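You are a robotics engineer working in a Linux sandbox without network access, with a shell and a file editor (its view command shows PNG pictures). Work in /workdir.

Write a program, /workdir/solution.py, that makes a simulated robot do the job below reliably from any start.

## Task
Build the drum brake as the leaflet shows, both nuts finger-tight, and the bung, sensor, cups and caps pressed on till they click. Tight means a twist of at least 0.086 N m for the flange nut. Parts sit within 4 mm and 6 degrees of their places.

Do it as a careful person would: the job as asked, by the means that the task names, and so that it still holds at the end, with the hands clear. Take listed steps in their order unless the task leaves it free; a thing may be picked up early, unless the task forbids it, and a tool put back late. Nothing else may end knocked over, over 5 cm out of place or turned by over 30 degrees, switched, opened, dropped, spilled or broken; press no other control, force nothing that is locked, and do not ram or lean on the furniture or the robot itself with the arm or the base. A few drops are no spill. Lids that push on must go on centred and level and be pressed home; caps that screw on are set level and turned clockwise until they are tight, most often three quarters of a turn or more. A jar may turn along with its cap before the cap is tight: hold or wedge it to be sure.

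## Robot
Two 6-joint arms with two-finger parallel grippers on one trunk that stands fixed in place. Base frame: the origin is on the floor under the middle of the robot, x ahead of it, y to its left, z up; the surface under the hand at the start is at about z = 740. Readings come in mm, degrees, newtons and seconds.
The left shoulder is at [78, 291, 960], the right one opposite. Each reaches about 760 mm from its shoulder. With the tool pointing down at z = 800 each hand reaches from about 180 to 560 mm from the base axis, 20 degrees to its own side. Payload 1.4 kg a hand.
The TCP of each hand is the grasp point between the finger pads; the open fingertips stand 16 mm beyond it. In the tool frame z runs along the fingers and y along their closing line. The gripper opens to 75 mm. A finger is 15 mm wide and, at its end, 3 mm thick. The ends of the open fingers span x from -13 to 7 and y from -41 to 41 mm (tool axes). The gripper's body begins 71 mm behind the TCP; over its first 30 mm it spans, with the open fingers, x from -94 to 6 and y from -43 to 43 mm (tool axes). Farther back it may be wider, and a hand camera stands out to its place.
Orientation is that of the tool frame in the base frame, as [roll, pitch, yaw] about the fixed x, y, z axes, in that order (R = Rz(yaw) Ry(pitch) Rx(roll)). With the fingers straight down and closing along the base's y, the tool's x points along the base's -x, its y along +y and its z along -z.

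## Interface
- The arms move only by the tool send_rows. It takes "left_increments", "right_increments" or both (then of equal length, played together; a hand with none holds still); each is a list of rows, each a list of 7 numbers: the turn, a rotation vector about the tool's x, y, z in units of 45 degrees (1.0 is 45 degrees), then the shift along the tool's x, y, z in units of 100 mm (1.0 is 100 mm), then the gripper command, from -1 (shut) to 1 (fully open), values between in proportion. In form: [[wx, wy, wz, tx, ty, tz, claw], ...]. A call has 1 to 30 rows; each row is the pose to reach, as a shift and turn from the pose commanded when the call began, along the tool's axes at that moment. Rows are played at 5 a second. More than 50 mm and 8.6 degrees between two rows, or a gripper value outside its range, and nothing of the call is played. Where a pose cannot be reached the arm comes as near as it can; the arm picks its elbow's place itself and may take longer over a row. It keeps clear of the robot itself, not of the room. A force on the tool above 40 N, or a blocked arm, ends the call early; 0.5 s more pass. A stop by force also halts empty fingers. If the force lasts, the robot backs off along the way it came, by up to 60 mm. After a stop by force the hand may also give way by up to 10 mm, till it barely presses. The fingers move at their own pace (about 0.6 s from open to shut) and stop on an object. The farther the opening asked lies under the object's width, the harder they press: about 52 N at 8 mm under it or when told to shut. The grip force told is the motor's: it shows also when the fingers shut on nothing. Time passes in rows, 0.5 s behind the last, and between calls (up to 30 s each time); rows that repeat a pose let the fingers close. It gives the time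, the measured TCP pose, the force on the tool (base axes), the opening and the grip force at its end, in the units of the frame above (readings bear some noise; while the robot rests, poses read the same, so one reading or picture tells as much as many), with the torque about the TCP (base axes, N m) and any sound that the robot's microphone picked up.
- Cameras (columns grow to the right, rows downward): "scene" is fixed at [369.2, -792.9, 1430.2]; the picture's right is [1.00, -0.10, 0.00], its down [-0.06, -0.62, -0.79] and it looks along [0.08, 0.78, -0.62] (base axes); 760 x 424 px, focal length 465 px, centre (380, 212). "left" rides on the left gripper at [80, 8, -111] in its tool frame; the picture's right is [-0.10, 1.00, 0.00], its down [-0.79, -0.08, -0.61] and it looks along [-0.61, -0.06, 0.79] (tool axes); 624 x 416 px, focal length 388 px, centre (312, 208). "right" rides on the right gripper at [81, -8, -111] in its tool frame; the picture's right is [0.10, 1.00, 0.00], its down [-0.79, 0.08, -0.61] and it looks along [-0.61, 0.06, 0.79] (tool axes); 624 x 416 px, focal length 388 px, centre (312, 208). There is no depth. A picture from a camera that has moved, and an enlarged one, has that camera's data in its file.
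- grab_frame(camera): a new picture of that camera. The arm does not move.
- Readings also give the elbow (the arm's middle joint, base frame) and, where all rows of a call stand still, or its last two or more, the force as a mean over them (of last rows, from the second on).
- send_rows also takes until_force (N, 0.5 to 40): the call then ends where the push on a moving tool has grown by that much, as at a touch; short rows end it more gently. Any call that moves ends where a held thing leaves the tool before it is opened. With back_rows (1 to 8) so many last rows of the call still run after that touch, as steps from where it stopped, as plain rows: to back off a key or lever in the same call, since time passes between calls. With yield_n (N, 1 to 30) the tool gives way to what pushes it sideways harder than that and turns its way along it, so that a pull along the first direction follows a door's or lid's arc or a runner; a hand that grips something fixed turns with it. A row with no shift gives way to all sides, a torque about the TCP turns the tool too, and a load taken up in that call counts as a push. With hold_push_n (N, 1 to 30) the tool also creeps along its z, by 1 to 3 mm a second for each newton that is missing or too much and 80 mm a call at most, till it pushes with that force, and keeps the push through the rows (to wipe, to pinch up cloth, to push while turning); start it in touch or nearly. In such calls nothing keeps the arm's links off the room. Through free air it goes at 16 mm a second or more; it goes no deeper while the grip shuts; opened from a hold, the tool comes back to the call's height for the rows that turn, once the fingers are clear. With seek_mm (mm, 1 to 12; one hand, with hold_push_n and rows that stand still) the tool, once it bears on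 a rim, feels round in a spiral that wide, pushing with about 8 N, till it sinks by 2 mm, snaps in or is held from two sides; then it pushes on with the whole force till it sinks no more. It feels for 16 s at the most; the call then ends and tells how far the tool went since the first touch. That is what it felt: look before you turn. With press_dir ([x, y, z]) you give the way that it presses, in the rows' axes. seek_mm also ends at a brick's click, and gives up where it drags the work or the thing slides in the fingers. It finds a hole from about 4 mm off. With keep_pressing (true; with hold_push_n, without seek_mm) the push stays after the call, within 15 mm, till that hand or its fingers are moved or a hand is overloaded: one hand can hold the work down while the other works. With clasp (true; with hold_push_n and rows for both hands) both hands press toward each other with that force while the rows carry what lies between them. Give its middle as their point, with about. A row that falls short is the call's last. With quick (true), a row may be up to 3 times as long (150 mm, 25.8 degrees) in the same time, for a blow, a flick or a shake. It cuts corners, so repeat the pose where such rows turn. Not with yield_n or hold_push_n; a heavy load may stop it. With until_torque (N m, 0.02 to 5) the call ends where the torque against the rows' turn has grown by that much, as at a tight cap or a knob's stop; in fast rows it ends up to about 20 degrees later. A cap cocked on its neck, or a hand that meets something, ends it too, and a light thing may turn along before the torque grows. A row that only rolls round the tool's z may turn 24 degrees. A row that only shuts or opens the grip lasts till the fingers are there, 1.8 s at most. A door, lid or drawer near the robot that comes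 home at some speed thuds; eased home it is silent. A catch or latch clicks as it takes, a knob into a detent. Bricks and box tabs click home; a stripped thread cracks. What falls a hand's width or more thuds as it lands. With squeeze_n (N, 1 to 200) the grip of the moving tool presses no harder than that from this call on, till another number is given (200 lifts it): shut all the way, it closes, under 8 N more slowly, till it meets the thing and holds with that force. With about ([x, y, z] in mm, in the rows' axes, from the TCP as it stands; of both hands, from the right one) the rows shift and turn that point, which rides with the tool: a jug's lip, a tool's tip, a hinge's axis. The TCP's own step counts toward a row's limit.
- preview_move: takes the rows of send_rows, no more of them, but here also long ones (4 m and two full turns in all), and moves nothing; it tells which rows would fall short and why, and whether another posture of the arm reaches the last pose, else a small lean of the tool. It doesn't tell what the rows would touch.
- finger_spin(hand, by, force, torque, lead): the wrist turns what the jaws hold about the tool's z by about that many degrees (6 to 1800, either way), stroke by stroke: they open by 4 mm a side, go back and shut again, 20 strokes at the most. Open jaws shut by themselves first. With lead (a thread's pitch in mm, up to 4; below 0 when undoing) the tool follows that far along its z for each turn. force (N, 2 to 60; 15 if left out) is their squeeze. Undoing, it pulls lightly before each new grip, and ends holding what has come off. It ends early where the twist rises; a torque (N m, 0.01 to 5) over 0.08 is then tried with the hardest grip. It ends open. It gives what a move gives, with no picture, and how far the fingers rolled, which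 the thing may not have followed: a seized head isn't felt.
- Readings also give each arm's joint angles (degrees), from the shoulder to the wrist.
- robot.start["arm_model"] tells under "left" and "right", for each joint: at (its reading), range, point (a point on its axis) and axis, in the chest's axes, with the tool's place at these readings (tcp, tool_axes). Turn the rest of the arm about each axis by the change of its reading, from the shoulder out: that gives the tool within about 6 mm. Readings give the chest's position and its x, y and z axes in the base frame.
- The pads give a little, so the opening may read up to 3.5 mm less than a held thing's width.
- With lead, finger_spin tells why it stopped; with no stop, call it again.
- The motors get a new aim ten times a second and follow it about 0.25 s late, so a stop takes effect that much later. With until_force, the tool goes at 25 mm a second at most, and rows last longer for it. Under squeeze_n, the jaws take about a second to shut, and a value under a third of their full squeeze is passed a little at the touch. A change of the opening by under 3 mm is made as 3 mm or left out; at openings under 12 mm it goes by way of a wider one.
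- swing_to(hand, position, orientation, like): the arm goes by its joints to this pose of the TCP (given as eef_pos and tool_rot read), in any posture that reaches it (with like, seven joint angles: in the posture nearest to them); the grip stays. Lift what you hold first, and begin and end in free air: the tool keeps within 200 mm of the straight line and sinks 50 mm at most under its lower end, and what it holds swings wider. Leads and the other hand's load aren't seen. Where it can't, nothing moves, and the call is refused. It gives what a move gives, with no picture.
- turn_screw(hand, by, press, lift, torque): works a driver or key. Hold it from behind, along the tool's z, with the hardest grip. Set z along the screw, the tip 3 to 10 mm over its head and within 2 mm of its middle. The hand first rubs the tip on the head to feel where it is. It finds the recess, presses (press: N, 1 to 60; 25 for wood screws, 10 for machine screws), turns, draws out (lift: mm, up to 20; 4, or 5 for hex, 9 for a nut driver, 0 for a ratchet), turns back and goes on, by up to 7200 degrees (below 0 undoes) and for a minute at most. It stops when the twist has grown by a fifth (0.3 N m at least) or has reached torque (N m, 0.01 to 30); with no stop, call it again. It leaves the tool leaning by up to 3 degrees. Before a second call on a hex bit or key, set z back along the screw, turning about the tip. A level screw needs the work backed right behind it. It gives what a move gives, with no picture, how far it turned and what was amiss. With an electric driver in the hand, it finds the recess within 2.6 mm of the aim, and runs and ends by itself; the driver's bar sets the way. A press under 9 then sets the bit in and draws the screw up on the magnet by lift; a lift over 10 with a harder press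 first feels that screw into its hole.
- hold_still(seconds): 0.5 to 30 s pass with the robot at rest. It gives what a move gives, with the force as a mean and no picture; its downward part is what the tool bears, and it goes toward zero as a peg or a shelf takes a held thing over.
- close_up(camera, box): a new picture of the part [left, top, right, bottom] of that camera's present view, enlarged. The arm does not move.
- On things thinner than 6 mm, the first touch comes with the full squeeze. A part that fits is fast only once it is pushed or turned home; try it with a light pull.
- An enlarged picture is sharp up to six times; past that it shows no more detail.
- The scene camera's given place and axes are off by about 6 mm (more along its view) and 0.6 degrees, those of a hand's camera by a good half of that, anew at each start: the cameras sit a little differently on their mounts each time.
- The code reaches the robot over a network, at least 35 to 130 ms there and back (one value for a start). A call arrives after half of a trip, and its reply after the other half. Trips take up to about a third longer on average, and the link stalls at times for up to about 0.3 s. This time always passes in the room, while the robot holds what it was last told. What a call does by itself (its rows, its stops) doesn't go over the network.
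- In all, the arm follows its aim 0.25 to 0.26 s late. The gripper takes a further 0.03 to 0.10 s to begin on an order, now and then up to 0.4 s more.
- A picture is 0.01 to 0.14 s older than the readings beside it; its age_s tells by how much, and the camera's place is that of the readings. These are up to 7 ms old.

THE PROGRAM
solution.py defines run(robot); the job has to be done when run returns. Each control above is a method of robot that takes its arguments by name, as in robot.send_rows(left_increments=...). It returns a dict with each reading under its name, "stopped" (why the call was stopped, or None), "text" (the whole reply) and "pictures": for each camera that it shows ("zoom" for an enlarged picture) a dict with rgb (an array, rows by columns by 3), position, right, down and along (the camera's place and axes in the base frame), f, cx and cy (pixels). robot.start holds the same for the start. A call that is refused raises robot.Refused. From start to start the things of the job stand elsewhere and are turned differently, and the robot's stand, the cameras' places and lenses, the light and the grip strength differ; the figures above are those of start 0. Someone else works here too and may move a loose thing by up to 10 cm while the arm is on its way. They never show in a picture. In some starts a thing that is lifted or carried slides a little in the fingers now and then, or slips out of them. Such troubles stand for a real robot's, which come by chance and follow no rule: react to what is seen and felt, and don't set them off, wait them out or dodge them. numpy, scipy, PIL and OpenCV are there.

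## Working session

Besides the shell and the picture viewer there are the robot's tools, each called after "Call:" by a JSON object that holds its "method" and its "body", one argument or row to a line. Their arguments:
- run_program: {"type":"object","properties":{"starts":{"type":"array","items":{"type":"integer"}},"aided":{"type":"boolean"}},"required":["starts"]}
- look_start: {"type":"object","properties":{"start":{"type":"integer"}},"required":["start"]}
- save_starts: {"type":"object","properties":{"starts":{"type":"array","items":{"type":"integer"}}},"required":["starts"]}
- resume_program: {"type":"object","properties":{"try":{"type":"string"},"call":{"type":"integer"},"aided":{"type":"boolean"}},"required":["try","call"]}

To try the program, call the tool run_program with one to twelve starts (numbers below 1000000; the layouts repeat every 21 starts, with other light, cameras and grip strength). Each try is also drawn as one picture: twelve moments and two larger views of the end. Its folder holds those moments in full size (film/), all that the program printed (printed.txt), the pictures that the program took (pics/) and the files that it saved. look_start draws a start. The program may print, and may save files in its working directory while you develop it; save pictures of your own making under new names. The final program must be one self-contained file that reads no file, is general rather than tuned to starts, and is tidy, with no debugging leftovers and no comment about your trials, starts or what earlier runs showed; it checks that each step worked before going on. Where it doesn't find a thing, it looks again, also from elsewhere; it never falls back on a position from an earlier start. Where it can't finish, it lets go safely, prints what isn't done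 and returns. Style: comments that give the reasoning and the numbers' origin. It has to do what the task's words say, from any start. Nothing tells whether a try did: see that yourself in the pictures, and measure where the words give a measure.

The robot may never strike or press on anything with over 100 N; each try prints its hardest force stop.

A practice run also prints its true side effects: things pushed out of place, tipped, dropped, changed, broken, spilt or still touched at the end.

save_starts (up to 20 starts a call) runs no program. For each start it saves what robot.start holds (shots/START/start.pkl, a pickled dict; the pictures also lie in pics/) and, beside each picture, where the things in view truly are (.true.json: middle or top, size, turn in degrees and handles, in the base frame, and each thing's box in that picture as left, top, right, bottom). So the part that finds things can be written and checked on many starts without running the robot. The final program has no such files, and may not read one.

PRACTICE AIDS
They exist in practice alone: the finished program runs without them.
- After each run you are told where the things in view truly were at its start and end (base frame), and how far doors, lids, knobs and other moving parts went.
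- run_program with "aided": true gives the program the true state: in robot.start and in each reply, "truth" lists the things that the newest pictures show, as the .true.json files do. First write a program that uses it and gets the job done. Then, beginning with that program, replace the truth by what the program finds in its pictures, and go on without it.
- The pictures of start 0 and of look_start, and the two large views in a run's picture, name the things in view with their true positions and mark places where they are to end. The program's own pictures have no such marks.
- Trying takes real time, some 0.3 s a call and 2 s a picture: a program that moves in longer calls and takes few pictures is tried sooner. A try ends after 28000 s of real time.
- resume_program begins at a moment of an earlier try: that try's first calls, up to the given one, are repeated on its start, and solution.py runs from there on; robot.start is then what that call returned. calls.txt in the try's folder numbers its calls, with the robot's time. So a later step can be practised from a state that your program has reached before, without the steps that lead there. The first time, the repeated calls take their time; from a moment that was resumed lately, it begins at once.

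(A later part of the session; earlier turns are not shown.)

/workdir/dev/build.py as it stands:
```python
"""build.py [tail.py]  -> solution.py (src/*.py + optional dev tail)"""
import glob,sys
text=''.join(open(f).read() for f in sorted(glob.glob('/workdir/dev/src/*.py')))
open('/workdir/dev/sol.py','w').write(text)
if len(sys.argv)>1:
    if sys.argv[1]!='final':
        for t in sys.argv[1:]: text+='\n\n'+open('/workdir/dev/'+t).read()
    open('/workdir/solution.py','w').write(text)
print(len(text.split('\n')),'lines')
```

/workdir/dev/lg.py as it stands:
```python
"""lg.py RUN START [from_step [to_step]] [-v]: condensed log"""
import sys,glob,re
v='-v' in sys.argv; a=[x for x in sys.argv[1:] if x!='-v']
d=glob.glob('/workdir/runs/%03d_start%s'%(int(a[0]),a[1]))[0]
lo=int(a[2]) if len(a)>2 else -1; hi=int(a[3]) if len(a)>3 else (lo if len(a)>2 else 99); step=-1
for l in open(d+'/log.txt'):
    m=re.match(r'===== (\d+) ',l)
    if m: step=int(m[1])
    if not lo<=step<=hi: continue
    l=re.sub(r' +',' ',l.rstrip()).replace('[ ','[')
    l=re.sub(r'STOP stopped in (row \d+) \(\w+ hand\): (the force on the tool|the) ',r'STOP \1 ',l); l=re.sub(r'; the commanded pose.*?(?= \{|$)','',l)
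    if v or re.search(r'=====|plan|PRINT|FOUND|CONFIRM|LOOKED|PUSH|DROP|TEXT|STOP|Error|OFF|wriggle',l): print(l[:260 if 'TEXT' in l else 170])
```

```bash
cd /workdir/dev; cat src/70_job.py
```

```text
# ---------------------------------------------------------------- the job

ATTEMPTS = 16        # at one step; a part that has fallen on its head needs five of them
PITCH = 1.25         # of the M8 studs
LAST_ROLL = -108.0   # where a stroke on a nut ends, just short of the wrist's limit
TIGHT = 0.22         # N m: the task's 0.086, the wrist's friction of up to 0.07, and some to spare


def spin_pose(arm, nut, tilt, roll):
    """The tool's pose on a nut at this place, with the fingertips well above its flange."""
    x, y, _ = nut[:3, 3] - AXES[arm.side]
    return (shift(*nut[:3, 3] + 9 * UP) @ turn(z=np.degrees(np.arctan2(y, x))) @ turn(y=-tilt) @ turn(z=roll)
            @ turn(y=180) @ shift(z=-14))


def strokes_for(arms, stud):
    """The arm, its tilt and its strokes' span for a nut on this stud.

    Strokes by a multiple of 60 degrees meet the flats again. The wrist stands 44 mm beside the tool's axis, so that long
    ones take more reach; within 20 mm of its full stretch, the elbow swings too wildly. The pads put up with a lean of
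    a few degrees."""
    for tilt, span, arm in product(range(16), (180, 120, 60), arms):
        if (tilt <= 2 or span == 60) and all(arm.strain(spin_pose(arm, stud, tilt, LAST_ROLL + roll), -20) < np.inf
                                             for roll in range(0, span + 1, 15)):
            return arm, tilt, span
    raise Mishap("its stud is out of reach")


class Job:
    """Moves the parts and builds the brake."""

    def __init__(self, robot):
        self.scene = Scene(robot)
        self.finder = Finder(self.scene)
        self.plan = None   # the latest one

    # ------------------------------------------------------------ taking and leaving

    def go(self, arm, goal):
        self.scene.use(arm)
        if not arm.travel(goal):
            self.scene.failures.append(goal)
            raise Mishap("the hand didn't get there")

    def pick(self, thing, plan):
        """Takes a part and lifts it, unless it lies so far from where it was believed that the plan no longer holds.
        A part that is only to be towed stays on the table."""
        scene, arm, grasp, self.plan = self.scene, plan.arm, plan.grasp, plan

        def goal(lift, out=1):
            return shift(*plan.way_in * out + lift * UP) @ thing.pose @ plan.first @ grasp.tool

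        def give_up(reason):
            if thing.holder:
                thing.pose, thing.holder, arm.load = thing.place @ inv(plan.first), None, None
            scene.failures.append(goal(0, 0))
            arm.open_to(plan.openings[0])
            for lift in (3, above):
                arm.glide(goal(lift), 10)
            self.finder.lose(thing, True)
            raise Mishap(reason)

        def check(quality):
            if quality < SEEN:
                self.finder.mirages.append((thing.kind, thing.middle))
                self.finder.lose(thing, False)
                raise Mishap("it isn't where it was seen")

        def look(lenience):
            if plan.blind:   # the plate then tells where the hand is
                scene.look(arm, [scene.plate])
            else:
                check(scene.look(arm, [thing], thing.corners, NUDGED) + lenience)

        if plan.blind:
            check(self.finder.inspect(thing, NUDGED))
        arm.set_width(plan.openings[0])
        above = thing.corners[:, 2].max() + 6 - apply(goal(0), FINGER_SIDE)[:, 2].min()
        self.go(arm, goal(above + 12) @ shift(z=-22))   # back along the tool, so that a tilted camera has it in view
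        look(0)
        if norm(thing.corners - apply(plan.start, thing.kind.shape.corners)).max() > 6:
            return False
        arm.glide(goal(above))
        look(0.1)   # the fingers now hide some of it
        arm.settle(goal(above), 3, 4)
        for out in (1, 0) if plan.way_in.any() else (0,):
            if arm.glide(arm.steady(goal(0.5, out), 1), 5, until_force=TOUCH) and arm.short_of(goal(0, out)) > 3.5:
                give_up("something is in the fingers' way")
        arm.settle(goal(0, 0), 2, 0.9)
        arm.open_to(0)
        if not -4.5 < arm.width - grasp.grip.width < 2:
            give_up("the fingers didn't get hold of it")
        # The fingers have pushed it into line; along them it is where it was seen.
        point, start, plan.start = grasp.grip.point, arm.tool, thing.pose
        held = apply(inv(start) @ thing.pose @ plan.first, point) * (1, 0, 1)
        thing.restart(shift(*held - apply(inv(grasp.tool), point)) @ inv(grasp.tool), 1, 0.3, 1, 0.7, 1, 0.7)
        thing.holder, arm.load, arm.gripped = arm, thing, arm.width
        for lift, step in [(2, 10)] * int(plan.way_out.any()) + [(40, 20)] * (not plan.towed):
            raised = shift(*plan.way_out + lift * UP) @ start
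            if arm.glide(raised, step, until_force=PULL) and arm.short_of(raised) > 12:
                give_up("it is stuck")
        scene.look(arm, [thing], thing.corners, SLID)
        return True

    def release(self, thing, plan, fall):
        arm, place = plan.arm, thing.place
        self.scene.belief.tie(thing.rows, thing.slope(), spread(0.5, 0.5, 0.7, 1, 1, 0.5))
        thing.pose, thing.holder, arm.load = shift(z=-fall) @ place @ inv(plan.last), None, None
        thing.belief.tie(thing.rows, thing.belief.widen(thing.rows, carry(plan.last)), np.zeros((6, 6)))
        arm.open_to(plan.openings[1])
        arm.glide(shift(z=45) @ arm.tool, 15)

    def set_down(self, thing, plan):
        """Stands a held part on the table. The touch tells the height better than the arm does."""
        scene, arm = self.scene, plan.arm

        def goal(lift):
            return shift(z=lift) @ plan.goal @ plan.last @ inv(thing.pose)

        if not plan.towed:
            self.go(arm, goal(20))
            scene.look(arm, [scene.plate, thing], None, SLID)
            arm.glide(goal(6), 8)
            arm.glide(arm.steady(goal(-10), 1), 4, until_force=6)
        self.release(thing, plan, 0)
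        thing.restart(levelled(thing.pose, plan.goal), 3, 3, 0.3, 0.2, 0.2, 3)
        if lean(plan.goal) > 10:   # it may have rolled on
            self.finder.lose(thing, True)
        else:
            scene.look(arm, [thing], thing.corners)

    # ------------------------------------------------------------ fitting

    def carriers(self, kind, seat):
        """The seated parts whose pins it goes onto, each with its pin's place in the plate's frame."""
        return [(thing, np.array([x, y, seat[2] + kind.travel])) for carrier, x, y in kind.pegs
                for thing in self.scene.things if thing.kind is carrier and norm(np.subtract((x, y), seat[:2])) < kind.size]

    def seat_of(self, kind, seat):
        """Where a part belongs: as in the leaflet, but following the pins that it goes onto."""
        plate, pose = self.scene.plate.pose, shift(*seat)
        pins = [(pin, apply(inv(plate) @ thing.pose, pin - thing.seat)) for thing, pin in self.carriers(kind, seat)]
        if pins:
            drawn, found = (np.array(points) * (1, 1, 0) for points in zip(*pins))
            lines = [complex(*(points[-1] - points[0])[:2]) for points in (drawn, found)]
            yaw = np.angle(lines[1] * lines[0].conjugate(), deg=True)
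            pose = shift(*found.mean(0)) @ turn(z=yaw) @ shift(*-drawn.mean(0)) @ pose
        return plate @ pose

    def sits(self, thing, seat, more=0.0):
        """Whether all of a part is within the task's 4 mm of its seat, down on it or but so much higher, and level. For
        a small one, its axis tells."""
        kind, off = thing.kind, inv(self.seat_of(thing.kind, seat)) @ thing.pose
        points = kind.shape.corners if kind.size > 20 else np.outer((0, 2), kind.middle)
        misses = [apply(off @ turned, points) - points for turned in kind.turns(360)]
        return (off[2, 3] < kind.highest + more and (kind.size < 20 or lean(off) < 4) and any(
            norm(miss[:, :2]).max() < 4 and np.abs(miss[:, 2]).max() < max(kind.highest, 3.2) + more for miss in misses))

    def push_home(self, thing):
        """Presses on a part's top with the shut fingers. Tells whether it clicked."""
        scene, arm = self.scene, self.scene.arm
        rot = shift(*-arm.tool[:3, 3]) @ arm.tool
        tip = min(apply(rot, FINGER_SIDE), key=lambda point: point[2])

        def goal(lift):
            return shift(*apply(thing.pose, (0, 0, 2 * thing.kind.middle[2])) - tip + lift * UP) @ rot

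        arm.open_to(18 if thing.kind is CUP else 0)   # a cup's rim is pressed on both sides of the pin
        arm.glide(goal(8))
        scene.look(arm, [scene.plate, thing], thing.corners)
        arm.glide(goal(-2), 3)
        clicked = arm.press()
        arm.glide(goal(30), 15)
        return clicked

    def screw_home(self, thing, seat):
        """Spins a nut that stands on its stud down, stroke by stroke, till it is tight on its seat."""
        scene, trim = self.scene, np.zeros(3)
        arm, tilt, span = strokes_for(scene.arms, self.seat_of(NUT, seat))

        def height():
            return (thing.pose - self.seat_of(NUT, seat))[2, 3]

        def goal(roll, lift=0.0):
            return spin_pose(arm, shift(z=max(height(), 0) + lift) @ self.seat_of(NUT, seat), tilt, roll)

        def rolled():
            return stance_of(arm.side, arm.tool @ inv(arm.bend))[5]

        def roll_to(last, step, **options):
            rolls = np.linspace(rolled(), last, int(np.ceil(abs(last - rolled()) / step)) + 1)[1:]
            return arm.send([shift(*trim) @ pose_of(arm.side, arm.stance_for(goal(roll))) for roll in rolls],
                            quick=step > ROW_TURN, **options)

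        def resists():
            """A stop may come from the joints' friction, so the twist is read at rest. It grows by 0.02 N m a degree."""
            for _ in range(4):
                if rolled() > LAST_ROLL - 2:
                    arm.send([arm.command @ turn(z=4)] * 3)
                if arm.twist > TIGHT:
                    return True
            return False

        first, pace = LAST_ROLL + span, min(span / 6, 15)
        arm.set_width(23)
        self.go(arm, goal(first, 20))
        scene.look(arm, [scene.plate, thing], thing.corners)
        arm.glide(goal(first), 5, until_force=TOUCH)
        trim += (arm.command - arm.reading)[:3, 3]
        for stroke in range(1, 10 * 360 // span):   # it takes six turns
            trim += np.clip(0.5 * (goal(first) - arm.tool)[:3, 3], -1.5, 1.5)
            arm.open_to(0)
            if arm.width < 10.5:
                raise Mishap("the fingers have ridden up on it")
            near = height() < 1 + PITCH * span / 360
            tight = near and stroke > 1 and arm.twist > TIGHT / 2 and resists()
            for _ in range(12):
                if tight or rolled() < LAST_ROLL + 10 or not roll_to(LAST_ROLL, 7 if near else pace, until_torque=0.13):
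                    break
                tight = resists()
            arm.open_to(23)
            turned = first - rolled()
            thing.pose = shift(z=-min(PITCH * turned / 360, max(height(), 0))) @ thing.pose @ turn(z=-turned)
            thing.doubt(0.05, 0.05, 0.2, 0.05, 0.05, 10)
            if not tight:
                roll_to(first, pace)
            if near or tight or stroke * span % 360 == 0:
                scene.look(arm, [scene.plate, thing], thing.corners)
            if tight:
                break
        arm.glide(shift(z=30) @ arm.tool, 10)
        thing.fast = tight and height() < 2.5
        if not thing.fast and height() < 4:   # too far down the thread to be taken off
            raise Mishap("it isn't tight yet")

    def put(self, thing, plan, seat):
        """Lowers a held part onto its seat by eye, presses it home if it is to click, and lets it go."""
        scene, arm, kind = self.scene, plan.arm, thing.kind
        carriers = list(dict.fromkeys(thing for thing, _ in self.carriers(kind, seat)))
        # A tilted hand slides a little the way that its fingers point as soon as it pushes, so it aims short of the seat.
        trim = np.clip(-2.5 * (plan.goal @ plan.last @ plan.grasp.tool)[:3, 2], -1.2, 1.2) * (1, 1, 0)

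        def height():
            return (thing.place - self.seat_of(kind, seat))[2, 3]

        def miss():
            return (thing.place - self.seat_of(kind, seat))[:3, 3] * (1, 1, 0)

        def goal(lift):
            """Down among the pins, the hand isn't swung about for a small part's lean. Nor is it ever swung out of the
            arm's reach: a part that has turned in the fingers then goes on leaning by a few degrees."""
            down = kind.size < 20 and height() < kind.travel - 2 and norm(miss()) < 10
            slid = np.clip(to_twist(plan.grasp.tool @ thing.pose)[3:5], -8, 8)
            for share in (0, 0.5, 1):
                tool = arm.steady(self.seat_of(kind, seat) @ plan.last @ turn(*share * slid) @ inv(thing.pose),
                                  90 if down else np.degrees(0.4 / kind.size), thing.pose[:3, 3])
                if arm.strain(shift(z=kind.drop) @ tool, 4, 5) < np.inf:
                    return shift(z=lift) @ tool
            raise Mishap("it has turned too far in the fingers")

        def look():
            points = np.r_[thing.corners, apply(self.seat_of(kind, seat) @ plan.last, kind.shape.corners)]
            return scene.look(arm, [scene.plate, *carriers, thing], points, SLID)

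        def has_room():
            width = plan.grasp.grip.width
            return clearance(goal(kind.drop), Site(scene, thing, plan.goal, True).points, width, width + 2) > -1

        def sinks():
            """Works it down its pins, pushing with no more than about 13 N. Tells whether it got there."""
            arm.glide(goal(kind.drop + 2), 6, until_force=12)
            for _ in range(3):
                arm.wriggle(goal(max(kind.drop, height() - 7) - 2), 0.8, 6, 0.5, thing.middle)
                look()
                down = kind.clicks or height() < kind.drop + 3
                if down and (norm(miss()) < 1.5 or kind.screws) or norm(miss()) > 5:
                    break
                arm.ease()
            return down and norm(miss()) < 3.5

        for carrier in carriers:   # they have some play
            carrier.doubt(0.3, 0.3, 0.05, 0.05, 0.05, 0.3)
        self.go(arm, goal(kind.travel + 16))
        arm.clicked = False
        scene.look(arm, [scene.plate, *carriers, thing], None, SLID)
        for attempt in range(7):
            arm.glide(goal(kind.travel + 4), 8)
            if look() < 0.3 or not has_room():
                raise Mishap("it has slid too far in the fingers")
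            arm.wriggle(shift(*trim) @ goal(kind.travel - 5), 1 + 0.2 * attempt, 9)
            look()
            if arm.clicked:
                break
            if height() > kind.travel - 2 and not (kind.clicks and norm(miss()) < 0.9):
                trim -= np.clip(0.4 * miss(), -1.5, 1.5)   # on its way down, the arm strays the same way each time
            elif norm(miss()) < 5 and (kind.clicks and height() < 6 or sinks()):
                break
            if height() < kind.travel - 2:
                arm.glide(shift(z=kind.travel + 6 - height()) @ arm.tool, 8, until_force=PULL)
            arm.glide(goal(kind.travel + 14), 8)
        else:
            scene.failures.append(goal(kind.drop))
            raise Mishap("it doesn't go onto its seat")
        thing.fast = kind.clicks and arm.press(28)
        arm.ease()
        look()
        self.release(thing, plan, 0 if kind.fastens and not thing.fast else height())
        seen = look() > 0.55
        if seen and kind.clicks and not thing.fast and self.sits(thing, seat, kind.travel - 3):
            thing.fast = self.push_home(thing)
        if not (thing.fast or seen and self.sits(thing, seat) or self.finder.confirm(thing, SLID)):
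            self.finder.lose(thing, True)
            raise Mishap("it didn't stay on its seat")

    # ------------------------------------------------------------ step by step

    def loose(self, kind):
        return [thing for thing in self.scene.things if thing.kind is kind and not thing.seat]

    def empty_hand(self):
        """Puts down what is still held after a mishap, or takes note that it has fallen."""
        for thing in [thing for thing in self.scene.things if thing.holder]:
            if thing.holder.load:
                self.set_down(thing, plan_retreat(self.scene, thing, self.plan))
            else:
                self.finder.lose(thing, True)

    def advance(self, kind, seat):
        """Makes the next move that brings a part of this kind nearer to this seat."""
        scene, goal = self.scene, shift(z=kind.drop) @ self.seat_of(kind, seat)
        plans = [(plan_step(scene, thing, goal), thing) for thing in self.loose(kind)]
        # What has fallen on the plate may be in the way, so it goes first.
        plan, thing = min([one for one in plans if one[0]], default=(None, None),
                          key=lambda one: (not scene.on_plate(one[1].middle), one[0].cost))
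        if not plan:
            plan, thing = plan_way_out(scene, plans[0][1])
        if not plan:   # it may have been seen wrongly
            self.finder.mirages.append((kind, thing.middle))
            self.finder.lose(thing, True)
            raise Mishap("there is no way to take it")
        if self.pick(thing, plan):
            if plan.goal is goal:
                self.put(thing, plan, seat)
            else:
                self.set_down(thing, plan)

    def fit(self, kind, seat):
        """Brings a part of this kind to this seat, whatever happens on the way. Tells whether it worked."""
        for _ in range(ATTEMPTS):
            try:
                self.empty_hand()
                if not self.loose(kind) and kind not in self.finder.clues:
                    self.finder.look_for(kind)
                for lost in list(self.finder.clues):
                    self.finder.look_for(lost)
                for thing in self.loose(kind):
                    if kind.screws and self.sits(thing, seat):
                        self.screw_home(thing, seat)
                    if thing.fast if kind.fastens else self.sits(thing, seat):
                        thing.seat = seat
                        return True
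                if not self.loose(kind):
                    break
                self.advance(kind, seat)
            except Mishap as mishap:
                print(f"{kind.name}: {mishap}")
        return False

    def open_steps(self):
        done = [(thing.kind, thing.seat) for thing in self.scene.things]
        return [(kind, seat) for kind in STEPS for seat in kind.seats if (kind, seat) not in done]

    def recheck(self):
        """After a pop, gives up the part that has been pulled off again: the one that fits its seat worst."""
        if any(arm.popped for arm in self.scene.arms):
            fits = [(self.finder.inspect(thing), thing) for thing in self.scene.things if thing.seat and thing.kind.clicks]
            quality, thing = min(fits, key=lambda one: one[0], default=(1, None))
            if quality < SEEN:
                print(f"{thing.kind.name}: it has come off")
                self.finder.lose(thing, True)
        for arm in self.scene.arms:
            arm.popped = False

    def build(self):
        """Takes the steps in their order, as far as they work."""
        self.finder.find_plate()
        self.finder.survey()
        for _ in range(2 * len(self.open_steps())):   # a step may have to be done again
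            for kind, seat in self.open_steps()[:1]:
                if not self.fit(kind, seat):
                    raise Mishap(f"the {kind.name} couldn't be fitted")
                self.recheck()

    def withdraw(self):
        """Leaves the hands empty and clear of the work."""
        arm = self.scene.arm
        with suppress(Mishap):
            self.empty_hand()
        with suppress(Mishap):
            if arm.load:
                arm.load = None
                arm.open_to(arm.width + 10)
            self.scene.park(arm)


def run(robot):
    job = Job(robot)
    try:
        job.build()
    except Mishap as mishap:
        print(f"Stopped: {mishap}.")
    finally:
        job.withdraw()
    left = [kind.name for kind, _ in job.open_steps()]
    print(f"Not fitted: {', '.join(left)}." if left else "The brake is built.")
```

```bash
cd /workdir/dev; cat h4.py; echo ------; cat h3.py; echo ------; cat rs.py; echo -----; cat ck.py; echo ----; cat dv.py; echo ----; cat mk.sh; cat ed.py
```

```text
from ck import *
from scipy.optimize import minimize
def cyl(zc=20.4,fx=26,fy=28,top=10,tip=38,pr=5,b0=33,br=9.9,lip=13.6,ly=24,r=13):
    end=[(0,-tip),(pr-1,-tip),(pr,-tip+1),(pr,-b0),(br,-b0),(lip,-ly),(r,-ly)]
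    body=lathe(end+[(a,-z) for a,z in end[::-1]],"metal metal metal black black black grey black black black metal metal metal",count=32,creases=(1,4,5,8,9,12))
    return body.at(shift(z=zc)@ALONG_Y)+slab(oblong(fx,fy,1),0,top,"grey")
views=[]
for n in (168,170,190,198):
    job,arm,pic=at(46,57,n); sc=job.scene; res=[]
    for dx in (-4,0,4):
      p=shift(452+dx,231,753)@turn(z=-12)@turn(y=-90)@shift(z=-17)
      res.append(fit_shape(pic,CYLINDER.shape,inv(arm.camera)@p,spread(3,3,3,8,8,8),arm.hand()))
    views.append((pic,max(res,key=lambda f:f.quality).pose,arm.hand(),'table'))
for s in (21,33,39,44,48):
    ms=[m for m in measures(44,s,'wheel cylinder') if m['fits']]
    for m in (ms[0],ms[2],ms[3],ms[-1]): views.append((m['pic'],m['pose'],m['around'],'table'))
def score(**k):
    sh=cyl(**k); q=[]
    for pic,pose,oth,g in views:
        p=pose@shift(z=20.4-k.get('zc',20.4))
        for _ in range(2): f=fit_shape(pic,sh,p,spread(.4,.4,.4,1,1.5,1),oth); p=f.pose
        q.append((f.quality,f.edges.agreement(pic,p[None],1.0,200)[0]))
    q=np.array(q); return np.r_[q[:4].mean(0),q[4:].mean(0)]
base=dict(zc=20.4,fx=26,fy=28,top=10,tip=38,pr=5,b0=33,br=9.9,lip=13.6,ly=24,r=13)
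np.set_printoptions(precision=3)
cur=score(**base); print(cur)
for rnd in range(2):
  for k in base:
    for d in (-.4,.4) if rnd==0 else (-.2,.2):
        while True:
            t=dict(base); t[k]+=d; s=score(**t)
            if s.sum()>cur.sum()+.004: base,cur=t,s; print(k,round(t[k],2),s,flush=True)
            else: break
print(base)
------
from ck import *
ims=[]
for n in (168,170,190,198):
    job,arm,pic=at(46,57,n); sc=job.scene
    ss=sc.search(arm,pic,[CYLINDER],True,np.array([450,230,755.]))
    ss=sorted(ss,key=lambda s:-s.score)
    for s in ss[:4]: print(n,s.middle,'%.0f %.0f'%(heading(s.place),lean(s.place)),s.place[:3,2],'%.2f'%s.score,s.rough)
    hidden=cv2.dilate(pic.covered(arm.hand()),np.ones((5,5),np.uint8))
    res=[]
    for dx in (-4,0,4):
      p=shift(452+dx,231,753)@turn(z=-12)@turn(y=-90)@shift(z=-17)
      others=sc.around(arm,apply(p,CYLINDER.middle),40,*[o for o in sc.things if o.kind.seats])
      f=fit_shape(pic,CYLINDER.shape,inv(arm.camera)@p,spread(3,3,3,8,8,8),others); res.append(f)
    f=max(res,key=lambda f:f.quality)
    print('  true %.2f %.2f'%(f.quality,judge(pic,Wish(CYLINDER,p,'table',True),f.pose,others,hidden)),apply(arm.camera@f.pose,CYLINDER.middle),lean(arm.camera@f.pose))
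    c=pic.project(apply(f.pose,CYLINDER.middle)).astype(int); im=draw(pic,CYLINDER.shape,f.pose,others,scale=2,most=700)
    x,y=np.clip(2*c-(330,250),0,(1248-660,832-500)); ims.append(im[y:y+500,x:x+660])
cv2.imwrite('../v/a.png',np.vstack([np.hstack(ims[:2]),np.hstack(ims[2:])])[...,::-1])
------
"""rs.py RUN START N: replays from the last checkpoint before call N up to it; pickles the job to /tmp/job_RUN_START_N.pkl"""
import sys,os,glob,pickle,types,tempfile,re,numpy as np
from rp import records,dec
run,start=int(sys.argv[1]),int(sys.argv[2]); NS=sorted(map(int,sys.argv[3:])); R=records(run,start); d=glob.glob('/workdir/runs/%03d_start%d'%(run,start))[0]
src=open(d+'/solution.py').read(); old=re.search(r"RESUME='(.*)'",src)[1]; base=int(old.split('_')[-1][:-4]) if old else 0
cks=[(int(f.split('_')[-1][:-4]),f) for f in glob.glob(d+'/ck_*.pkl')]; c,f=max(x for x in cks if x[0]<NS[0])
if c==base: f=old
os.chdir(tempfile.mkdtemp())
class Done(BaseException): pass
class Rb:
    start=dec(R[0][2]); i=c-base
    class Refused(Exception): pass
    def __getattr__(s,name):
        def call(**k):
            if s.i+base in NS:
                for a in m._G['job'].scene.arms: a.lens.layers={}
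                with open('/tmp/job_%d_%d_%d.pkl'%(run,start,s.i+base),'wb') as o: m._P(o).dump((m._G['job'],R[s.i]))
                if s.i+base==NS[-1]: raise Done
            s.i+=1
            assert R[s.i][0]==name,(s.i,name,R[s.i][0]); return dec(R[s.i][2])
        return call
m=types.ModuleType('solution'); sys.modules['solution']=m
exec(compile(src,'s','exec'),m.__dict__); m.RESUME=f
try: m.run(Rb())
except Done: print('ok')
-----
"""loads a checkpoint with the current sol.py"""
import sys,glob,pickle,sol
from rp import *
sys.modules['solution']=sol
_K={k.name:k for k in STEPS+[TRAY,PLATE,DISH]}
class U(pickle.Unpickler):
    def persistent_load(s,i): return None if i=='R' else getattr(sol,i[1:]) if i[0]=='C' else _K[i[1:]]
def cks(run,start): return sorted(glob.glob('/workdir/runs/%03d_start%d/ck_*.pkl'%(run,start)),key=lambda f:int(f.split('_')[-1][:-4]))
def load(run,start,step):
    for f in cks(run,start):
        job,s=U(open(f,'rb')).load()
        if s==step: return job
ALL=[(k,s) for k in STEPS for s in k.seats]
def at(run,start,n):
    job,r=U(open('/tmp/job_%d_%d_%d.pkl'%(run,start,n),'rb')).load(); arm=job.scene.arm
    return job,arm,(Picture(next(iter(dec(r[2])['pictures'].values())),arm.white) if r[2].get('pictures') else None)
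----
# ---- dev tail: logging, overlays, checkpoints
import os as _os, io as _io, sys as _sys
np.set_printoptions(suppress=True,precision=1,linewidth=220,floatmode='fixed')
_log=open('log.txt','w')
def L(*a): print(*a,file=_log,flush=True)
_KINDS={k.name:k for k in STEPS+[TRAY,PLATE,DISH]}
class _P(_pk.Pickler):
    def persistent_id(s,o):
        if isinstance(o,Kind): return 'K'+o.name
        if isinstance(o,Rec): return 'R'
        if isinstance(o,type) and globals().get(o.__name__) is o and o.__module__==__name__: return 'C'+o.__name__
class _U(_pk.Unpickler):
    def persistent_load(s,i): return _G['robot'] if i=='R' else globals()[i[1:]] if i[0]=='C' else _KINDS[i[1:]]
_G={}
def ckpt(job,step):
    for a in job.scene.arms: a.lens.layers={}
    with open('ck_%03d.pkl'%_G['robot'].n,'wb') as f: _P(f).dump((job,step))
    L('#### ckpt call',_G['robot'].n,'step',step,'t',_G['robot'].t,'cpu %.0f'%_time.process_time(),'rss',_rss())
def _rss():
    import resource; return resource.getrusage(0).ru_maxrss//1000
def _wrap(cls,name,after=None,before=None):
    f=getattr(cls,name)
    def g(s,*a,**k):
        b=before(s,*a,**k) if before else None
        r=f(s,*a,**k)
        if after: after(s,r,b,*a,**k)
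        return r
    setattr(cls,name,g)
def _meas(s,q,b,arm,pic,thing,*a,**k):
    d=to_twist(inv(b[0])@inv(arm.camera)@thing.place); d[:3]=thing.place[:3,:3]@d[:3]
    L('    see',thing.kind.name[:10],'q%.2f'%q,*(('moved',d) if np.abs(d).max()>.7 else ()))
    if not hasattr(pic,'img'): pic.img=(255*(pic.rgb/255.)**.7).astype(np.uint8); pic.num=_G['robot'].n
    if q:
        for x,y in np.round(Edges(pic,thing.kind.shape,inv(arm.camera)@thing.place,b[1],350).pixels).astype(int): pic.img[y,x]=(0,255,255) if thing.kind is PLATE else (255,0,255)
    cv2.imwrite('o_%04d.jpg'%pic.num,pic.img[...,::-1],[1,92])
_wrap(Scene,'measure',_meas,lambda s,arm,pic,thing,*a,**k:(inv(arm.camera)@thing.place,s.around(arm,thing.middle,thing.kind.size,thing)))
def _sent(s,r,b,aim,**k):
    t=_G['robot'].last['text']
    extra=[l for l in t.split('\n') if not l.startswith(('left_','right_','left joints','right joints','chest','time_s','truth','stop')) and l.strip()]
    k={x:y for x,y in k.items() if x!='press_dir' and 'incre' not in x}
    _G['last']='f%s w%.1f'%(s.force,s.width)+(' STOP '+str(r)[:110] if r else '')+(' '+str(k) if k else '')+(' TEXT '+' | '.join(extra)[:400] if extra else '')
    if not _G.get('in'): L(_G['robot'].n,' send',s.side[0],s.tool[:3,3],'r%.0f tw%.2f'%(s.joints[5],s.twist),_G['last'])
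_wrap(Arm,'act',_sent)
def _in(s,*a,**k): _G['in']=1; return s.tool
def _went(name):
    def after(s,r,b,goal,*a,**k):
        _G['in']=0; L(_G['robot'].n,'',name,s.side[0],'by',goal[:3,3]-b[:3,3],'miss',s.tool[:3,3]-goal[:3,3],'%.1f'%norm(to_twist(inv(goal)@s.tool)[3:]),_G['last'])
    return after
for _n in ('glide','travel','wriggle'): _wrap(Arm,_n,_went(_n),_in)
def _looked(s,r,b,arm,things,*a,**k):
    j=_G.get('job'); t=things[-1]
    if j and _G.get('seat') and t.kind is _G['seat'][0] and s.plate in things:
        p=inv(j.seat_of(*_G['seat']))@t.place
        p=min((p@x for x in t.kind.turns(1)),key=lambda p:abs(heading(p))); L('      OFF',to_twist(p))
_wrap(Scene,'look',_looked)
_pm=plan_step
def plan_step(scene,thing,last):
    p=_pm(scene,thing,last); first=thing.pose
    L('plan',thing.kind.name,first[:3,3],'%.0f %.0f'%(heading(first),lean(first)),'NONE' if not p else '%s cost %.1f lean %.0f w%.0f in %.0f out %.0f'%(p.arm.side,p.cost,180-lean(p.grasp.tool),p.grasp.grip.width,norm(p.way_in),norm(p.way_out)),'' if not p else (stance_of(p.arm.side,first@p.first@p.grasp.tool)[3:],stance_of(p.arm.side,p.goal@p.last@p.grasp.tool)[3:]),p and p.openings,'RELAY %s'%p.goal[:2,3] if p and p.goal is not last else '')
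    return p
_print=print
def print(*a,**k):
    if 'file' not in k: L('PRINT',_G['robot'].n,*a)
    _print(*a,**k)
def _took(s,t,b,one): L('FOUND',t.kind.name,t.middle,'%.0f %.0f'%(heading(t.pose),lean(t.pose)),'score %.2f'%one.score,'rough'*int(one.rough))
_wrap(Finder,'take',_took)
_wrap(Finder,'confirm',lambda s,r,b,t,m:L('CONFIRM',t.kind.name,r,t.middle,'%.0f %.0f'%(heading(t.pose),lean(t.pose))))
_wrap(Finder,'look_for',lambda s,r,b,k:L('LOOKED for',k.name,r,'calls',_G['robot'].n-b[0],'cpu %.0f'%(_time.process_time()-b[1])),lambda s,k:(_G['robot'].n,_time.process_time()))
_wrap(Job,'push_home',lambda s,r,b,t:L('PUSH_HOME',r))
_ALL=[(k,s) for k in STEPS for s in k.seats]
class _Done(BaseException): pass
def _fitting(job,kind,seat):
    i=_ALL.index((kind,seat)); ckpt(job,i); _G['job']=job; _G['seat']=kind,seat; _G['step']=i
    if i>=LAST: raise _Done
    L('=====',i,kind.name)
def _fitted(job,ok,b,kind,seat):
    L('=====',ok,[to_twist(inv(job.scene.plate.pose@shift(*x.seat))@x.pose) for x in job.scene.things if x.seat==seat and x.kind is kind])
_wrap(Job,'fit',_fitted,_fitting)
_run=run
def run(robot):
    global Job
    robot=_G['robot']=Rec(robot)
    if RESUME:
        job,first=_U(open(RESUME,'rb')).load(); robot.n=int(RESUME.split('_')[-1][:-4])
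        Finder.find_plate=Finder.survey=lambda s:None
        Job.__new__=lambda *a:job; Job.__init__=lambda *a:None
    try: _run(robot)
    except _Done: pass
    except Exception:
        import traceback; L(traceback.format_exc()); print(traceback.format_exc()[-700:])
    L('#### end call',robot.n,'t',robot.t,'cpu %.0f'%_time.process_time(),'rss',_rss())
Arm.clicked=Arm.popped=False
----
#!/bin/bash
# mk.sh LAST [RESUME_FILE]
cd /workdir/dev; echo "LAST=$1; RESUME='$2'" > opt.py; python3 build.py rec.py opt.py dv.py $3; python3 -m pyflakes ../solution.py 2>/dev/null | head
def sub(f,a,b,n=1):
    s=open(f).read(); assert s.count(a)>=1,(f,a)
    assert n!=1 or s.count(a)==1,(f,a,s.count(a))
    open(f,'w').write(s.replace(a,b))
def span(f,a,b,new):
    s=open(f).read(); i=s.index(a); j=s.index(b,i) if b else len(s); open(f,'w').write(s[:i]+new+s[j:])
G,K,V,A,S,P,J=['/workdir/dev/src/'+x+'.py' for x in('10_geo','20_parts','30_vision','40_arm','50_scene','60_plan','70_job')]
```

```bash
cd /workdir/dev; python3 lg.py 46 57 3 4 -v | cut -c1-190 | head -150
```

```text
===== 3 wheel cylinder
plan wheel cylinder [345.5 221.8 740.0] 34 0 left cost 2.8 lean 23 w26 in 0 out 0 (array([-22.1, -7.4, -42.7]), array([22.7, -4.6, 109.1])) (46, 46)
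151 travel l by [-98.1 185.2 -3.0] miss [-1.1 0.5 -0.6] 0.4 f[-0.1 0.1 0.6] w46.0
 see wheel cyli q0.74 moved [-2.7 1.5 -0.9 0.0 0.4 -0.1]
153 glide l by [-10.0 0.8 -32.6] miss [-0.4 -1.1 1.8] 0.1 f[-0.3 0.1 0.7] w46.0
 see wheel cyli q0.73
155 glide l by [0.8 0.8 -25.5] miss [0.2 0.1 1.5] 0.2 f[-0.7 0.0 1.4] w46.0 {'until_force': 9.0}
156 glide l by [-0.1 -0.1 -1.6] miss [0.4 0.0 -1.4] 0.2 f[-2.2 -0.6 1.6] w46.0
157 glide l by [-0.2 -0.0 0.6] miss [0.1 0.1 -0.9] 0.0 f[-1.0 -0.5 0.3] w46.0
158 glide l by [-0.2 -0.1 0.8] miss [0.2 -0.1 -0.7] 0.1 f[-0.5 0.0 -0.6] w46.0
159 glide l by [-0.1 0.0 0.6] miss [0.7 -0.1 -0.3] 0.1 f[-0.5 0.2 0.4] w46.0
160 send l [349.6 225.8 774.5] r-41 tw0.01 f[1.9 -1.2 5.0] w25.0
161 glide l by [0.0 0.0 40.0] miss [5.1 -2.5 -9.2] 1.6 f[0.2 0.3 -4.0] w25.0 {'until_force': 20.0}
 see wheel cyli q0.71 moved [-0.7 1.0 -0.2 0.2 0.0 -0.2]
PRINT 163 wheel cylinder: it has slipped out of the fingers
164 travel l by [-0.4 1.7 40.7] miss [-1.0 -1.1 -0.5] 0.4 f[-1.8 1.2 0.0] w0.0
 see backing pl q0.72 moved [-1.1 2.8 -2.9 0.5 0.2 -0.0]
FOUND wheel cylinder [449.2 230.1 755.1] 169 137 score 0.41 rough
167 travel l by [80.5 46.2 -29.2] miss [0.0 1.8 -1.7] 0.6 f[1.8 0.2 -0.2] w0.0
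 see backing pl q0.42
 see wheel cyli q0.62 moved [3.6 -0.9 2.2 -0.2 5.7 1.0]
 OFF [-166.5 194.3 2.0 166.0 -18.3 55.6]
169 travel l by [-9.8 -67.1 4.5] miss [0.8 0.0 0.2] 0.6 f[-0.3 -0.7 0.3] w0.0
 see backing pl q0.00
 see wheel cyli q0.59
 OFF [-166.6 194.3 2.3 166.7 -17.7 55.0]
CONFIRM wheel cylinder True [450.6 229.9 756.8] 168 144
LOOKED for wheel cylinder True calls 7 cpu 22
plan wheel cylinder [440.8 232.0 770.4] 168 144 NONE None
171 travel l by [127.7 58.7 -46.0] miss [-2.6 -1.6 1.5] 0.4 f[-1.9 -0.3 -0.3] w26.0
 see leading sh q0.80 moved [5.6 -1.2 0.6 0.1 -0.3 3.5]
plan wheel cylinder [440.4 231.8 770.3] 168 144 NONE None
173 travel l by [6.1 -0.3 -0.9] miss [-2.1 -1.4 2.7] 0.3 f[-0.3 -0.6 1.0] w26.0
 see leading sh q0.81
175 glide l by [6.7 1.4 -36.0] miss [-0.9 -0.8 0.9] 0.2 f[-3.1 0.4 -0.4] w26.0
 see leading sh q0.79 moved [0.1 0.9 -0.0 0.1 -0.0 0.1]
177 glide l by [0.9 1.6 -19.5] miss [1.6 -0.6 -0.9] 0.1 f[-1.6 0.2 1.4] w26.0 {'until_force': 9.0}
178 send l [557.1 260.5 778.7] r2 tw0.00 f[-3.2 0.3 1.1] w6.5
179 glide l by [0.0 0.0 40.0] miss [-0.4 0.4 -5.7] 0.5 f[2.7 -0.6 -3.5] w6.5 {'until_force': 20.0}
 see leading sh q0.75 moved [0.8 0.0 0.5 -0.8 -0.1 2.7]
182 travel l by [-183.1 -163.7 -14.5] miss [-0.5 0.5 2.5] 0.3 f[0.2 -0.2 -1.7] w6.2
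 see backing pl q0.65 moved [0.1 -1.3 1.3 -0.3 -0.1 0.0]
 see leading sh q0.79 moved [-0.1 0.9 -1.4 -0.1 -1.4 3.0]
184 glide l by [0.5 -4.9 -14.5] miss [-0.4 0.2 -1.4] 0.7 f[-1.0 1.3 -2.2] w6.2
185 glide l by [0.4 -0.2 -14.6] miss [0.4 0.1 10.0] 0.2 f[-0.7 0.6 -1.8] w6.2 STOP row 4 changed by as much as was asked {'until_force': 6}
186 send l [374.7 93.4 780.7] r-57 tw0.00 f[-1.7 0.5 0.4] w26.2
187 glide l by [0.0 0.0 45.0] miss [-0.7 0.4 -2.2] 0.3 f[0.5 0.0 -0.3] w26.2
 see leading sh q0.78
plan wheel cylinder [440.3 231.8 770.3] 168 144 NONE None
189 travel l by [87.4 107.8 9.4] miss [17.1 -8.6 -3.8] 5.2 f[-4.4 1.4 -0.8] w38.2
 see wheel cyli q0.42 moved [-5.2 0.4 -0.4 0.1 0.5 -0.2]
PRINT 190 wheel cylinder: it isn't where it was seen
192 travel l by [-41.9 42.7 75.8] miss [45.1 -43.5 -67.2] 92.3 f[-2.6 0.8 -1.8] w38.2 STOP out of reach TEXT left hand out of reach, approached as far as the arm can: row 1 (row 1: joint 4 a
194 travel l by [-94.9 52.6 65.7] miss [95.1 -52.6 -52.0] 92.3 f[3.7 -1.0 -1.4] w38.2 STOP out of reach TEXT left hand out of reach, approached as far as the arm can: row 1 (row 1: joint 4 a
195 travel l by [-9.8 37.1 52.7] miss [-10.9 0.7 7.3] 5.0 f[3.4 -0.3 0.6] w38.2
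 see backing pl q0.77 moved [-0.6 1.1 -1.5 0.3 0.2 -0.1]
FOUND wheel cylinder [447.8 230.4 757.0] 167 0 score 0.40
197 travel l by [-34.8 40.7 -35.8] miss [-1.6 1.7 0.1] 0.9 f[2.4 -0.3 -0.5] w38.2
 see backing pl q0.45
 see wheel cyli q0.39
 OFF [-158.5 192.2 -28.0 0.0 -0.1 -12.8]
199 travel l by [-10.5 -66.5 1.0] miss [0.3 0.7 0.3] 0.6 f[-1.3 1.1 -0.4] w38.2
 see backing pl q0.00
 see wheel cyli q0.58 moved [1.1 -1.1 -3.2 0.2 -0.4 0.8]
 OFF [-155.2 191.5 -28.6 0.1 -0.1 -12.0]
CONFIRM wheel cylinder False [451.2 229.6 756.6] 168 0
201 travel l by [20.5 29.8 24.6] miss [0.8 0.7 3.0] 1.1 f[-2.4 0.9 -0.5] w38.2
 see backing pl q0.73 moved [-0.5 -2.0 1.4 -0.2 -0.1 -0.2]
203 travel l by [-50.6 7.4 -4.1] miss [-1.4 0.8 -0.5] 0.5 f[1.3 -0.8 0.7] w38.2
 see backing pl q0.72
205 travel l by [86.6 -16.0 1.3] miss [-1.9 1.7 3.2] 0.7 f[-2.5 0.1 -0.6] w38.2
 see backing pl q0.75 moved [2.4 0.1 1.0 0.0 -0.4 0.1]
207 travel l by [-30.8 41.7 -1.8] miss [-2.2 0.4 0.4] 0.7 f[-2.2 -0.3 -1.0] w38.2
 see backing pl q0.71 moved [-1.0 -0.7 -0.0 -0.0 0.1 -0.2]
209 travel l by [58.1 1.4 -1.3] miss [-0.9 1.5 4.6] 0.9 f[-3.1 0.2 -0.6] w38.2
 see backing pl q0.73 moved [1.8 1.0 -0.3 0.1 -0.2 0.2]
211 travel l by [-150.3 -5.1 -5.3] miss [-0.3 3.0 3.0] 1.0 f[-1.2 -0.2 -0.9] w38.2
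 see backing pl q0.66 moved [0.0 1.6 -1.5 0.2 0.1 0.1]
213 travel l by [194.6 3.9 -13.0] miss [-3.0 0.9 2.4] 0.4 f[-4.2 -0.1 0.3] w38.2
 see backing pl q0.68 moved [1.7 0.3 1.1 0.0 -0.3 0.0]
215 travel l by [-183.1 -168.4 8.6] miss [1.3 2.3 -1.2] 0.8 f[1.7 -1.8 0.1] w38.2
 see backing pl q0.77 moved [-0.1 1.3 0.0 0.1 0.1 0.1]
217 travel l by [25.0 -45.5 3.4] miss [3.2 1.3 2.2] 0.6 f[-1.4 1.8 -1.0] w38.2
 see backing pl q0.76 moved [-0.2 -1.1 0.6 -0.1 -0.0 -0.1]
219 travel l by [-26.6 365.6 -3.5] miss [-2.8 0.4 0.3] 0.5 f[-0.5 -0.3 -0.2] w38.2
 see backing pl q0.00
221 travel l by [97.8 13.6 0.4] miss [-2.4 3.2 4.7] 0.7 f[1.2 0.6 -0.2] w38.2
 see backing pl q0.00
223 travel l by [155.1 -172.2 -28.1] miss [1.5 3.6 6.3] 0.7 f[-2.9 0.0 0.0] w38.2
 see backing pl q0.59 moved [4.9 -2.4 4.7 -0.4 -0.8 0.3]
225 travel l by [-63.1 154.6 10.5] miss [-2.7 2.9 -0.4] 0.5 f[3.1 1.2 0.3] w38.2
 see backing pl q0.00
227 travel l by [25.2 -374.5 -20.6] miss [1.9 2.8 3.3] 0.9 f[-2.7 1.2 -0.5] w38.2
 see backing pl q0.78 moved [-0.6 2.9 -3.7 0.5 0.2 0.1]
FOUND wheel cylinder [547.4 -121.1 757.0] 112 0 score 0.45
229 travel l by [-274.8 309.0 49.8] miss [-0.7 1.0 1.6] 0.6 f[1.5 0.5 0.5] w38.2
230 travel r by [213.0 264.8 -55.9] miss [1.1 5.3 2.7] 0.6 f[-2.5 -0.3 -0.1] w75.0
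 see backing pl q0.64 moved [1.3 -0.0 1.8 -0.1 -0.3 -0.1]
 see wheel cyli q0.10
 OFF [-58.4 -158.7 -28.1 0.0 -0.1 -67.4]
232 travel r by [22.5 -66.2 -2.8] miss [-2.0 5.5 -0.8] 0.4 f[2.6 1.6 0.4] w75.0
 see backing pl q0.62 moved [-2.7 1.2 -0.0 0.0 0.5 -0.0]
 see wheel cyli q0.19
 OFF [-58.0 -158.4 -28.1 0.0 -0.0 -67.3]
CONFIRM wheel cylinder False [547.4 -121.1 757.0] 112 0
234 travel r by [-235.4 -211.2 58.5] miss [-0.7 4.7 -0.9] 0.8 f[1.6 -0.2 0.0] w75.0
235 travel l by [56.0 152.7 -26.0] miss [-1.0 0.9 0.3] 0.9 f[-1.9 -1.5 -1.0] w38.2
 see backing pl q0.00
237 travel l by [260.2 -96.3 -24.5] miss [1.2 5.2 4.7] 1.1 f[-3.3 -0.8 -0.3] w38.2
 see backing pl q0.00
239 travel l by [-315.8 -63.3 43.9] miss [-0.4 -0.9 -1.9] 0.5 f[1.8 0.2 0.4] w38.2
240 travel r by [80.1 332.4 -25.5] miss [0.4 1.6 1.7] 0.2 f[-2.4 -2.1 -1.0] w75.0
 see backing pl q0.77 moved [0.9 0.4 1.0 0.2 -0.0 -0.1]
242 travel r by [197.0 3.6 -32.5] miss [-1.0 3.7 2.1] 0.5 f[-4.1 -2.3 -0.2] w75.0
 see backing pl q0.79 moved [-2.5 4.2 -1.1 0.4 0.1 0.2]
244 travel r by [-226.6 -47.3 28.5] miss [-1.2 1.7 -0.9] 0.3 f[0.6 0.7 0.1] w75.0
 see backing pl q0.76
246 travel r by [86.5 -159.9 1.1] miss [-0.0 5.4 -1.6] 0.8 f[-1.5 0.8 -0.5] w75.0
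 see backing pl q0.65 moved [-3.0 -1.0 -2.9 -0.3 0.4 0.2]
248 travel r by [69.8 -8.1 -0.4] miss [0.7 6.2 0.2] 0.6 f[-3.0 -0.9 -1.3] w75.0
 see backing pl q0.73 moved [0.6 -0.9 -0.4 -0.1 -0.1 -0.0]
250 travel r by [-152.9 2.2 -0.9] miss [0.5 2.9 -0.8] 0.2 f[-1.2 -0.6 -1.3] w75.0
 see backing pl q0.69 moved [0.8 -0.4 0.2 -0.0 -0.1 -0.1]
252 travel r by [195.8 -16.9 -9.0] miss [-0.8 6.2 2.6] 0.6 f[-3.8 -0.4 -0.4] w75.0
 see backing pl q0.71 moved [0.3 -0.7 -0.2 -0.0 -0.1 0.0]
254 travel r by [65.3 -8.5 -15.4] miss [-1.5 5.6 1.9] 0.5 f[-3.0 -0.6 -1.1] w75.0
 see backing pl q0.00
256 travel r by [-247.0 -152.7 20.9] miss [2.1 2.2 0.3] 0.5 f[-0.7 0.9 0.2] w75.0
 see backing pl q0.00
258 travel r by [91.7 -20.5 0.3] miss [-0.7 4.3 1.6] 0.4 f[-2.2 -0.1 -0.4] w75.0
 see backing pl q0.00
260 travel r by [89.9 2.9 -12.1] miss [1.6 1.3 3.0] 0.2 f[1.6 0.8 1.3] w75.0
 see backing pl q0.00
262 travel r by [63.0 1.4 -15.9] miss [-1.7 1.7 0.4] 0.3 f[3.2 -1.8 0.8] w75.0
 see backing pl q0.00
264 travel r by [-257.2 -91.1 23.8] miss [-0.0 4.9 -0.7] 0.5 f[0.5 -0.7 -0.1] w75.0
 see backing pl q0.00
266 travel r by [-54.9 111.1 26.3] miss [-1.3 2.3 1.5] 0.5 f[1.7 0.7 -0.3] w75.0
267 travel l by [150.8 -101.9 -22.5] miss [1.0 2.2 2.4] 1.2 f[-2.6 0.0 0.5] w38.2
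 see backing pl q0.74 moved [-3.4 -0.1 -1.9 0.1 0.4 -0.3]
269 travel l by [54.2 0.2 -4.1] miss [0.5 -1.0 2.6] 0.8 f[-2.8 1.3 -0.1] w38.2
 see backing pl q0.72
271 travel l by [-152.0 -3.5 -3.5] miss [-1.0 1.3 0.2] 0.8 f[1.8 -0.4 -0.7] w38.2
 see backing pl q0.67
273 travel l by [195.2 5.2 -9.9] miss [-3.0 1.0 3.2] 0.7 f[-3.3 -0.4 -0.6] w38.2
 see backing pl q0.69 moved [0.1 0.2 0.8 0.0 -0.2 -0.2]
275 travel l by [-183.4 -168.8 7.5] miss [3.7 -0.2 -0.7] 0.9 f[-0.1 0.3 -0.6] w38.2
 see backing pl q0.75 moved [0.2 0.8 0.4 0.0 0.0 0.1]
277 travel l by [22.8 -43.2 3.0] miss [0.7 1.6 0.7] 0.6 f[-2.4 2.0 -1.0] w38.2
 see backing pl q0.76 moved [-1.0 -1.5 -0.2 -0.2 0.1 -0.1]
```

```bash
cd /workdir/dev; python3 build.py; python3 h3.py; cat rp.py | head -60
```

```text
2192 lines
168 [453.11 229.6  751.34] 168 8 [-0.14  0.02  0.99] 0.34 True
168 [449.81 229.96 753.93] 170 92 [ 0.97 -0.22 -0.03] 0.31 True
168 [453.32 229.09 757.16] -13 179 [ 0.01 -0.01 -1.  ] 0.31 True
168 [451.29 232.13 757.  ] 168 0 [0. 0. 1.] 0.30 False
  true 0.63 0.32 [456.63 228.35 754.29] 98.65354803511872
170 [450.43 230.   756.49] 168 137 [ 0.67 -0.13 -0.73] 0.36 True
170 [453.14 229.59 756.89] -12 179 [-0.    0.02 -1.  ] 0.35 True
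170 [451.99 229.33 757.  ] 168 0 [0. 0. 1.] 0.32 False
170 [456.5  228.97 753.86] -6 98 [-0.97  0.2  -0.14] 0.31 True
  true 0.66 0.34 [456.48 228.95 753.88] 98.07664227317584
190 [451.2  227.37 751.12] -47 93 [-0.98  0.19 -0.05] 0.51 True
190 [449.93 229.61 751.56] 167 9 [ 0.14 -0.05  0.99] 0.46 True
190 [452.41 228.45 755.83] -13 126 [-0.79  0.18 -0.59] 0.45 True
190 [450.91 230.39 753.45] -13 11 [ 0.17 -0.08  0.98] 0.43 True
  true 0.63 0.51 [452.68 228.18 753.46] 94.11669959525636
198 [454.9  228.06 752.26] -179 87 [-0.97  0.23  0.06] 0.46 True
198 [451.67 229.12 756.52] -13 177 [-0.06  0.   -1.  ] 0.40 True
198 [450.28 229.82 750.72] 167 7 [ 0.11 -0.02  0.99] 0.30 True
198 [449.   229.95 756.39] 167 143 [ 0.58 -0.14 -0.8 ] 0.29 True
  true 0.64 0.41 [454.96 228.14 752.99] 95.99049638105281
"""replay helpers"""
from sol import *
import pickle,glob,u,time
np.set_printoptions(suppress=True,precision=2,linewidth=200)
def records(run,start):
    out=[]
    with open(glob.glob('/workdir/runs/%03d_start%d/rec.pkl'%(run,start))[0],'rb') as f:
        while True:
            try: out.append(pickle.load(f))
            except Exception: break
    return out
def dec(r):
    r=dict(r)
    if r.get('pictures'): r['pictures']={k:dict(p,rgb=cv2.imdecode(np.frombuffer(p['rgb'],np.uint8),1)) for k,p in r['pictures'].items()}
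    return r
def draw(pic,shape,pose,others=None,img=None,col=(255,0,255),scale=1,gamma=.7,most=400):
    if img is None:
        img=(255*(pic.rgb/255.)**gamma).astype(np.uint8)
        if scale!=1: img=cv2.resize(img,None,fx=scale,fy=scale,interpolation=cv2.INTER_CUBIC)
    e=Edges(pic,shape,pose,others,most)
    for x,y in np.round((e.pixels+.5)*scale-.5).astype(int): img[y,x]=col
    return img
K={k.name:k for k in STEPS+[TRAY,PLATE]}
def measures(run,start,kind=None):
    R=records(run,start)
    for m in pickle.load(open('/tmp/meas_%d_%d.pkl'%(run,start),'rb')):
        if kind and m['kind']!=kind: continue
        m['pic']=Picture(next(iter(dec(R[m['i']][2])['pictures'].values())),m['white'])
        m['hand']=hand_shape(round(m['width'],1)).at(inv(m['mount']))
        m['around']=m['hand']+sum(K[n].shape.plain().at(p) for n,p in m['others'] if norm(p[:3,3]-m['pose'][:3,3])<170) if m['others'] and any(norm(p[:3,3]-m['pose'][:3,3])<170 for n,p in m['others']) else m['hand']
        yield m
```

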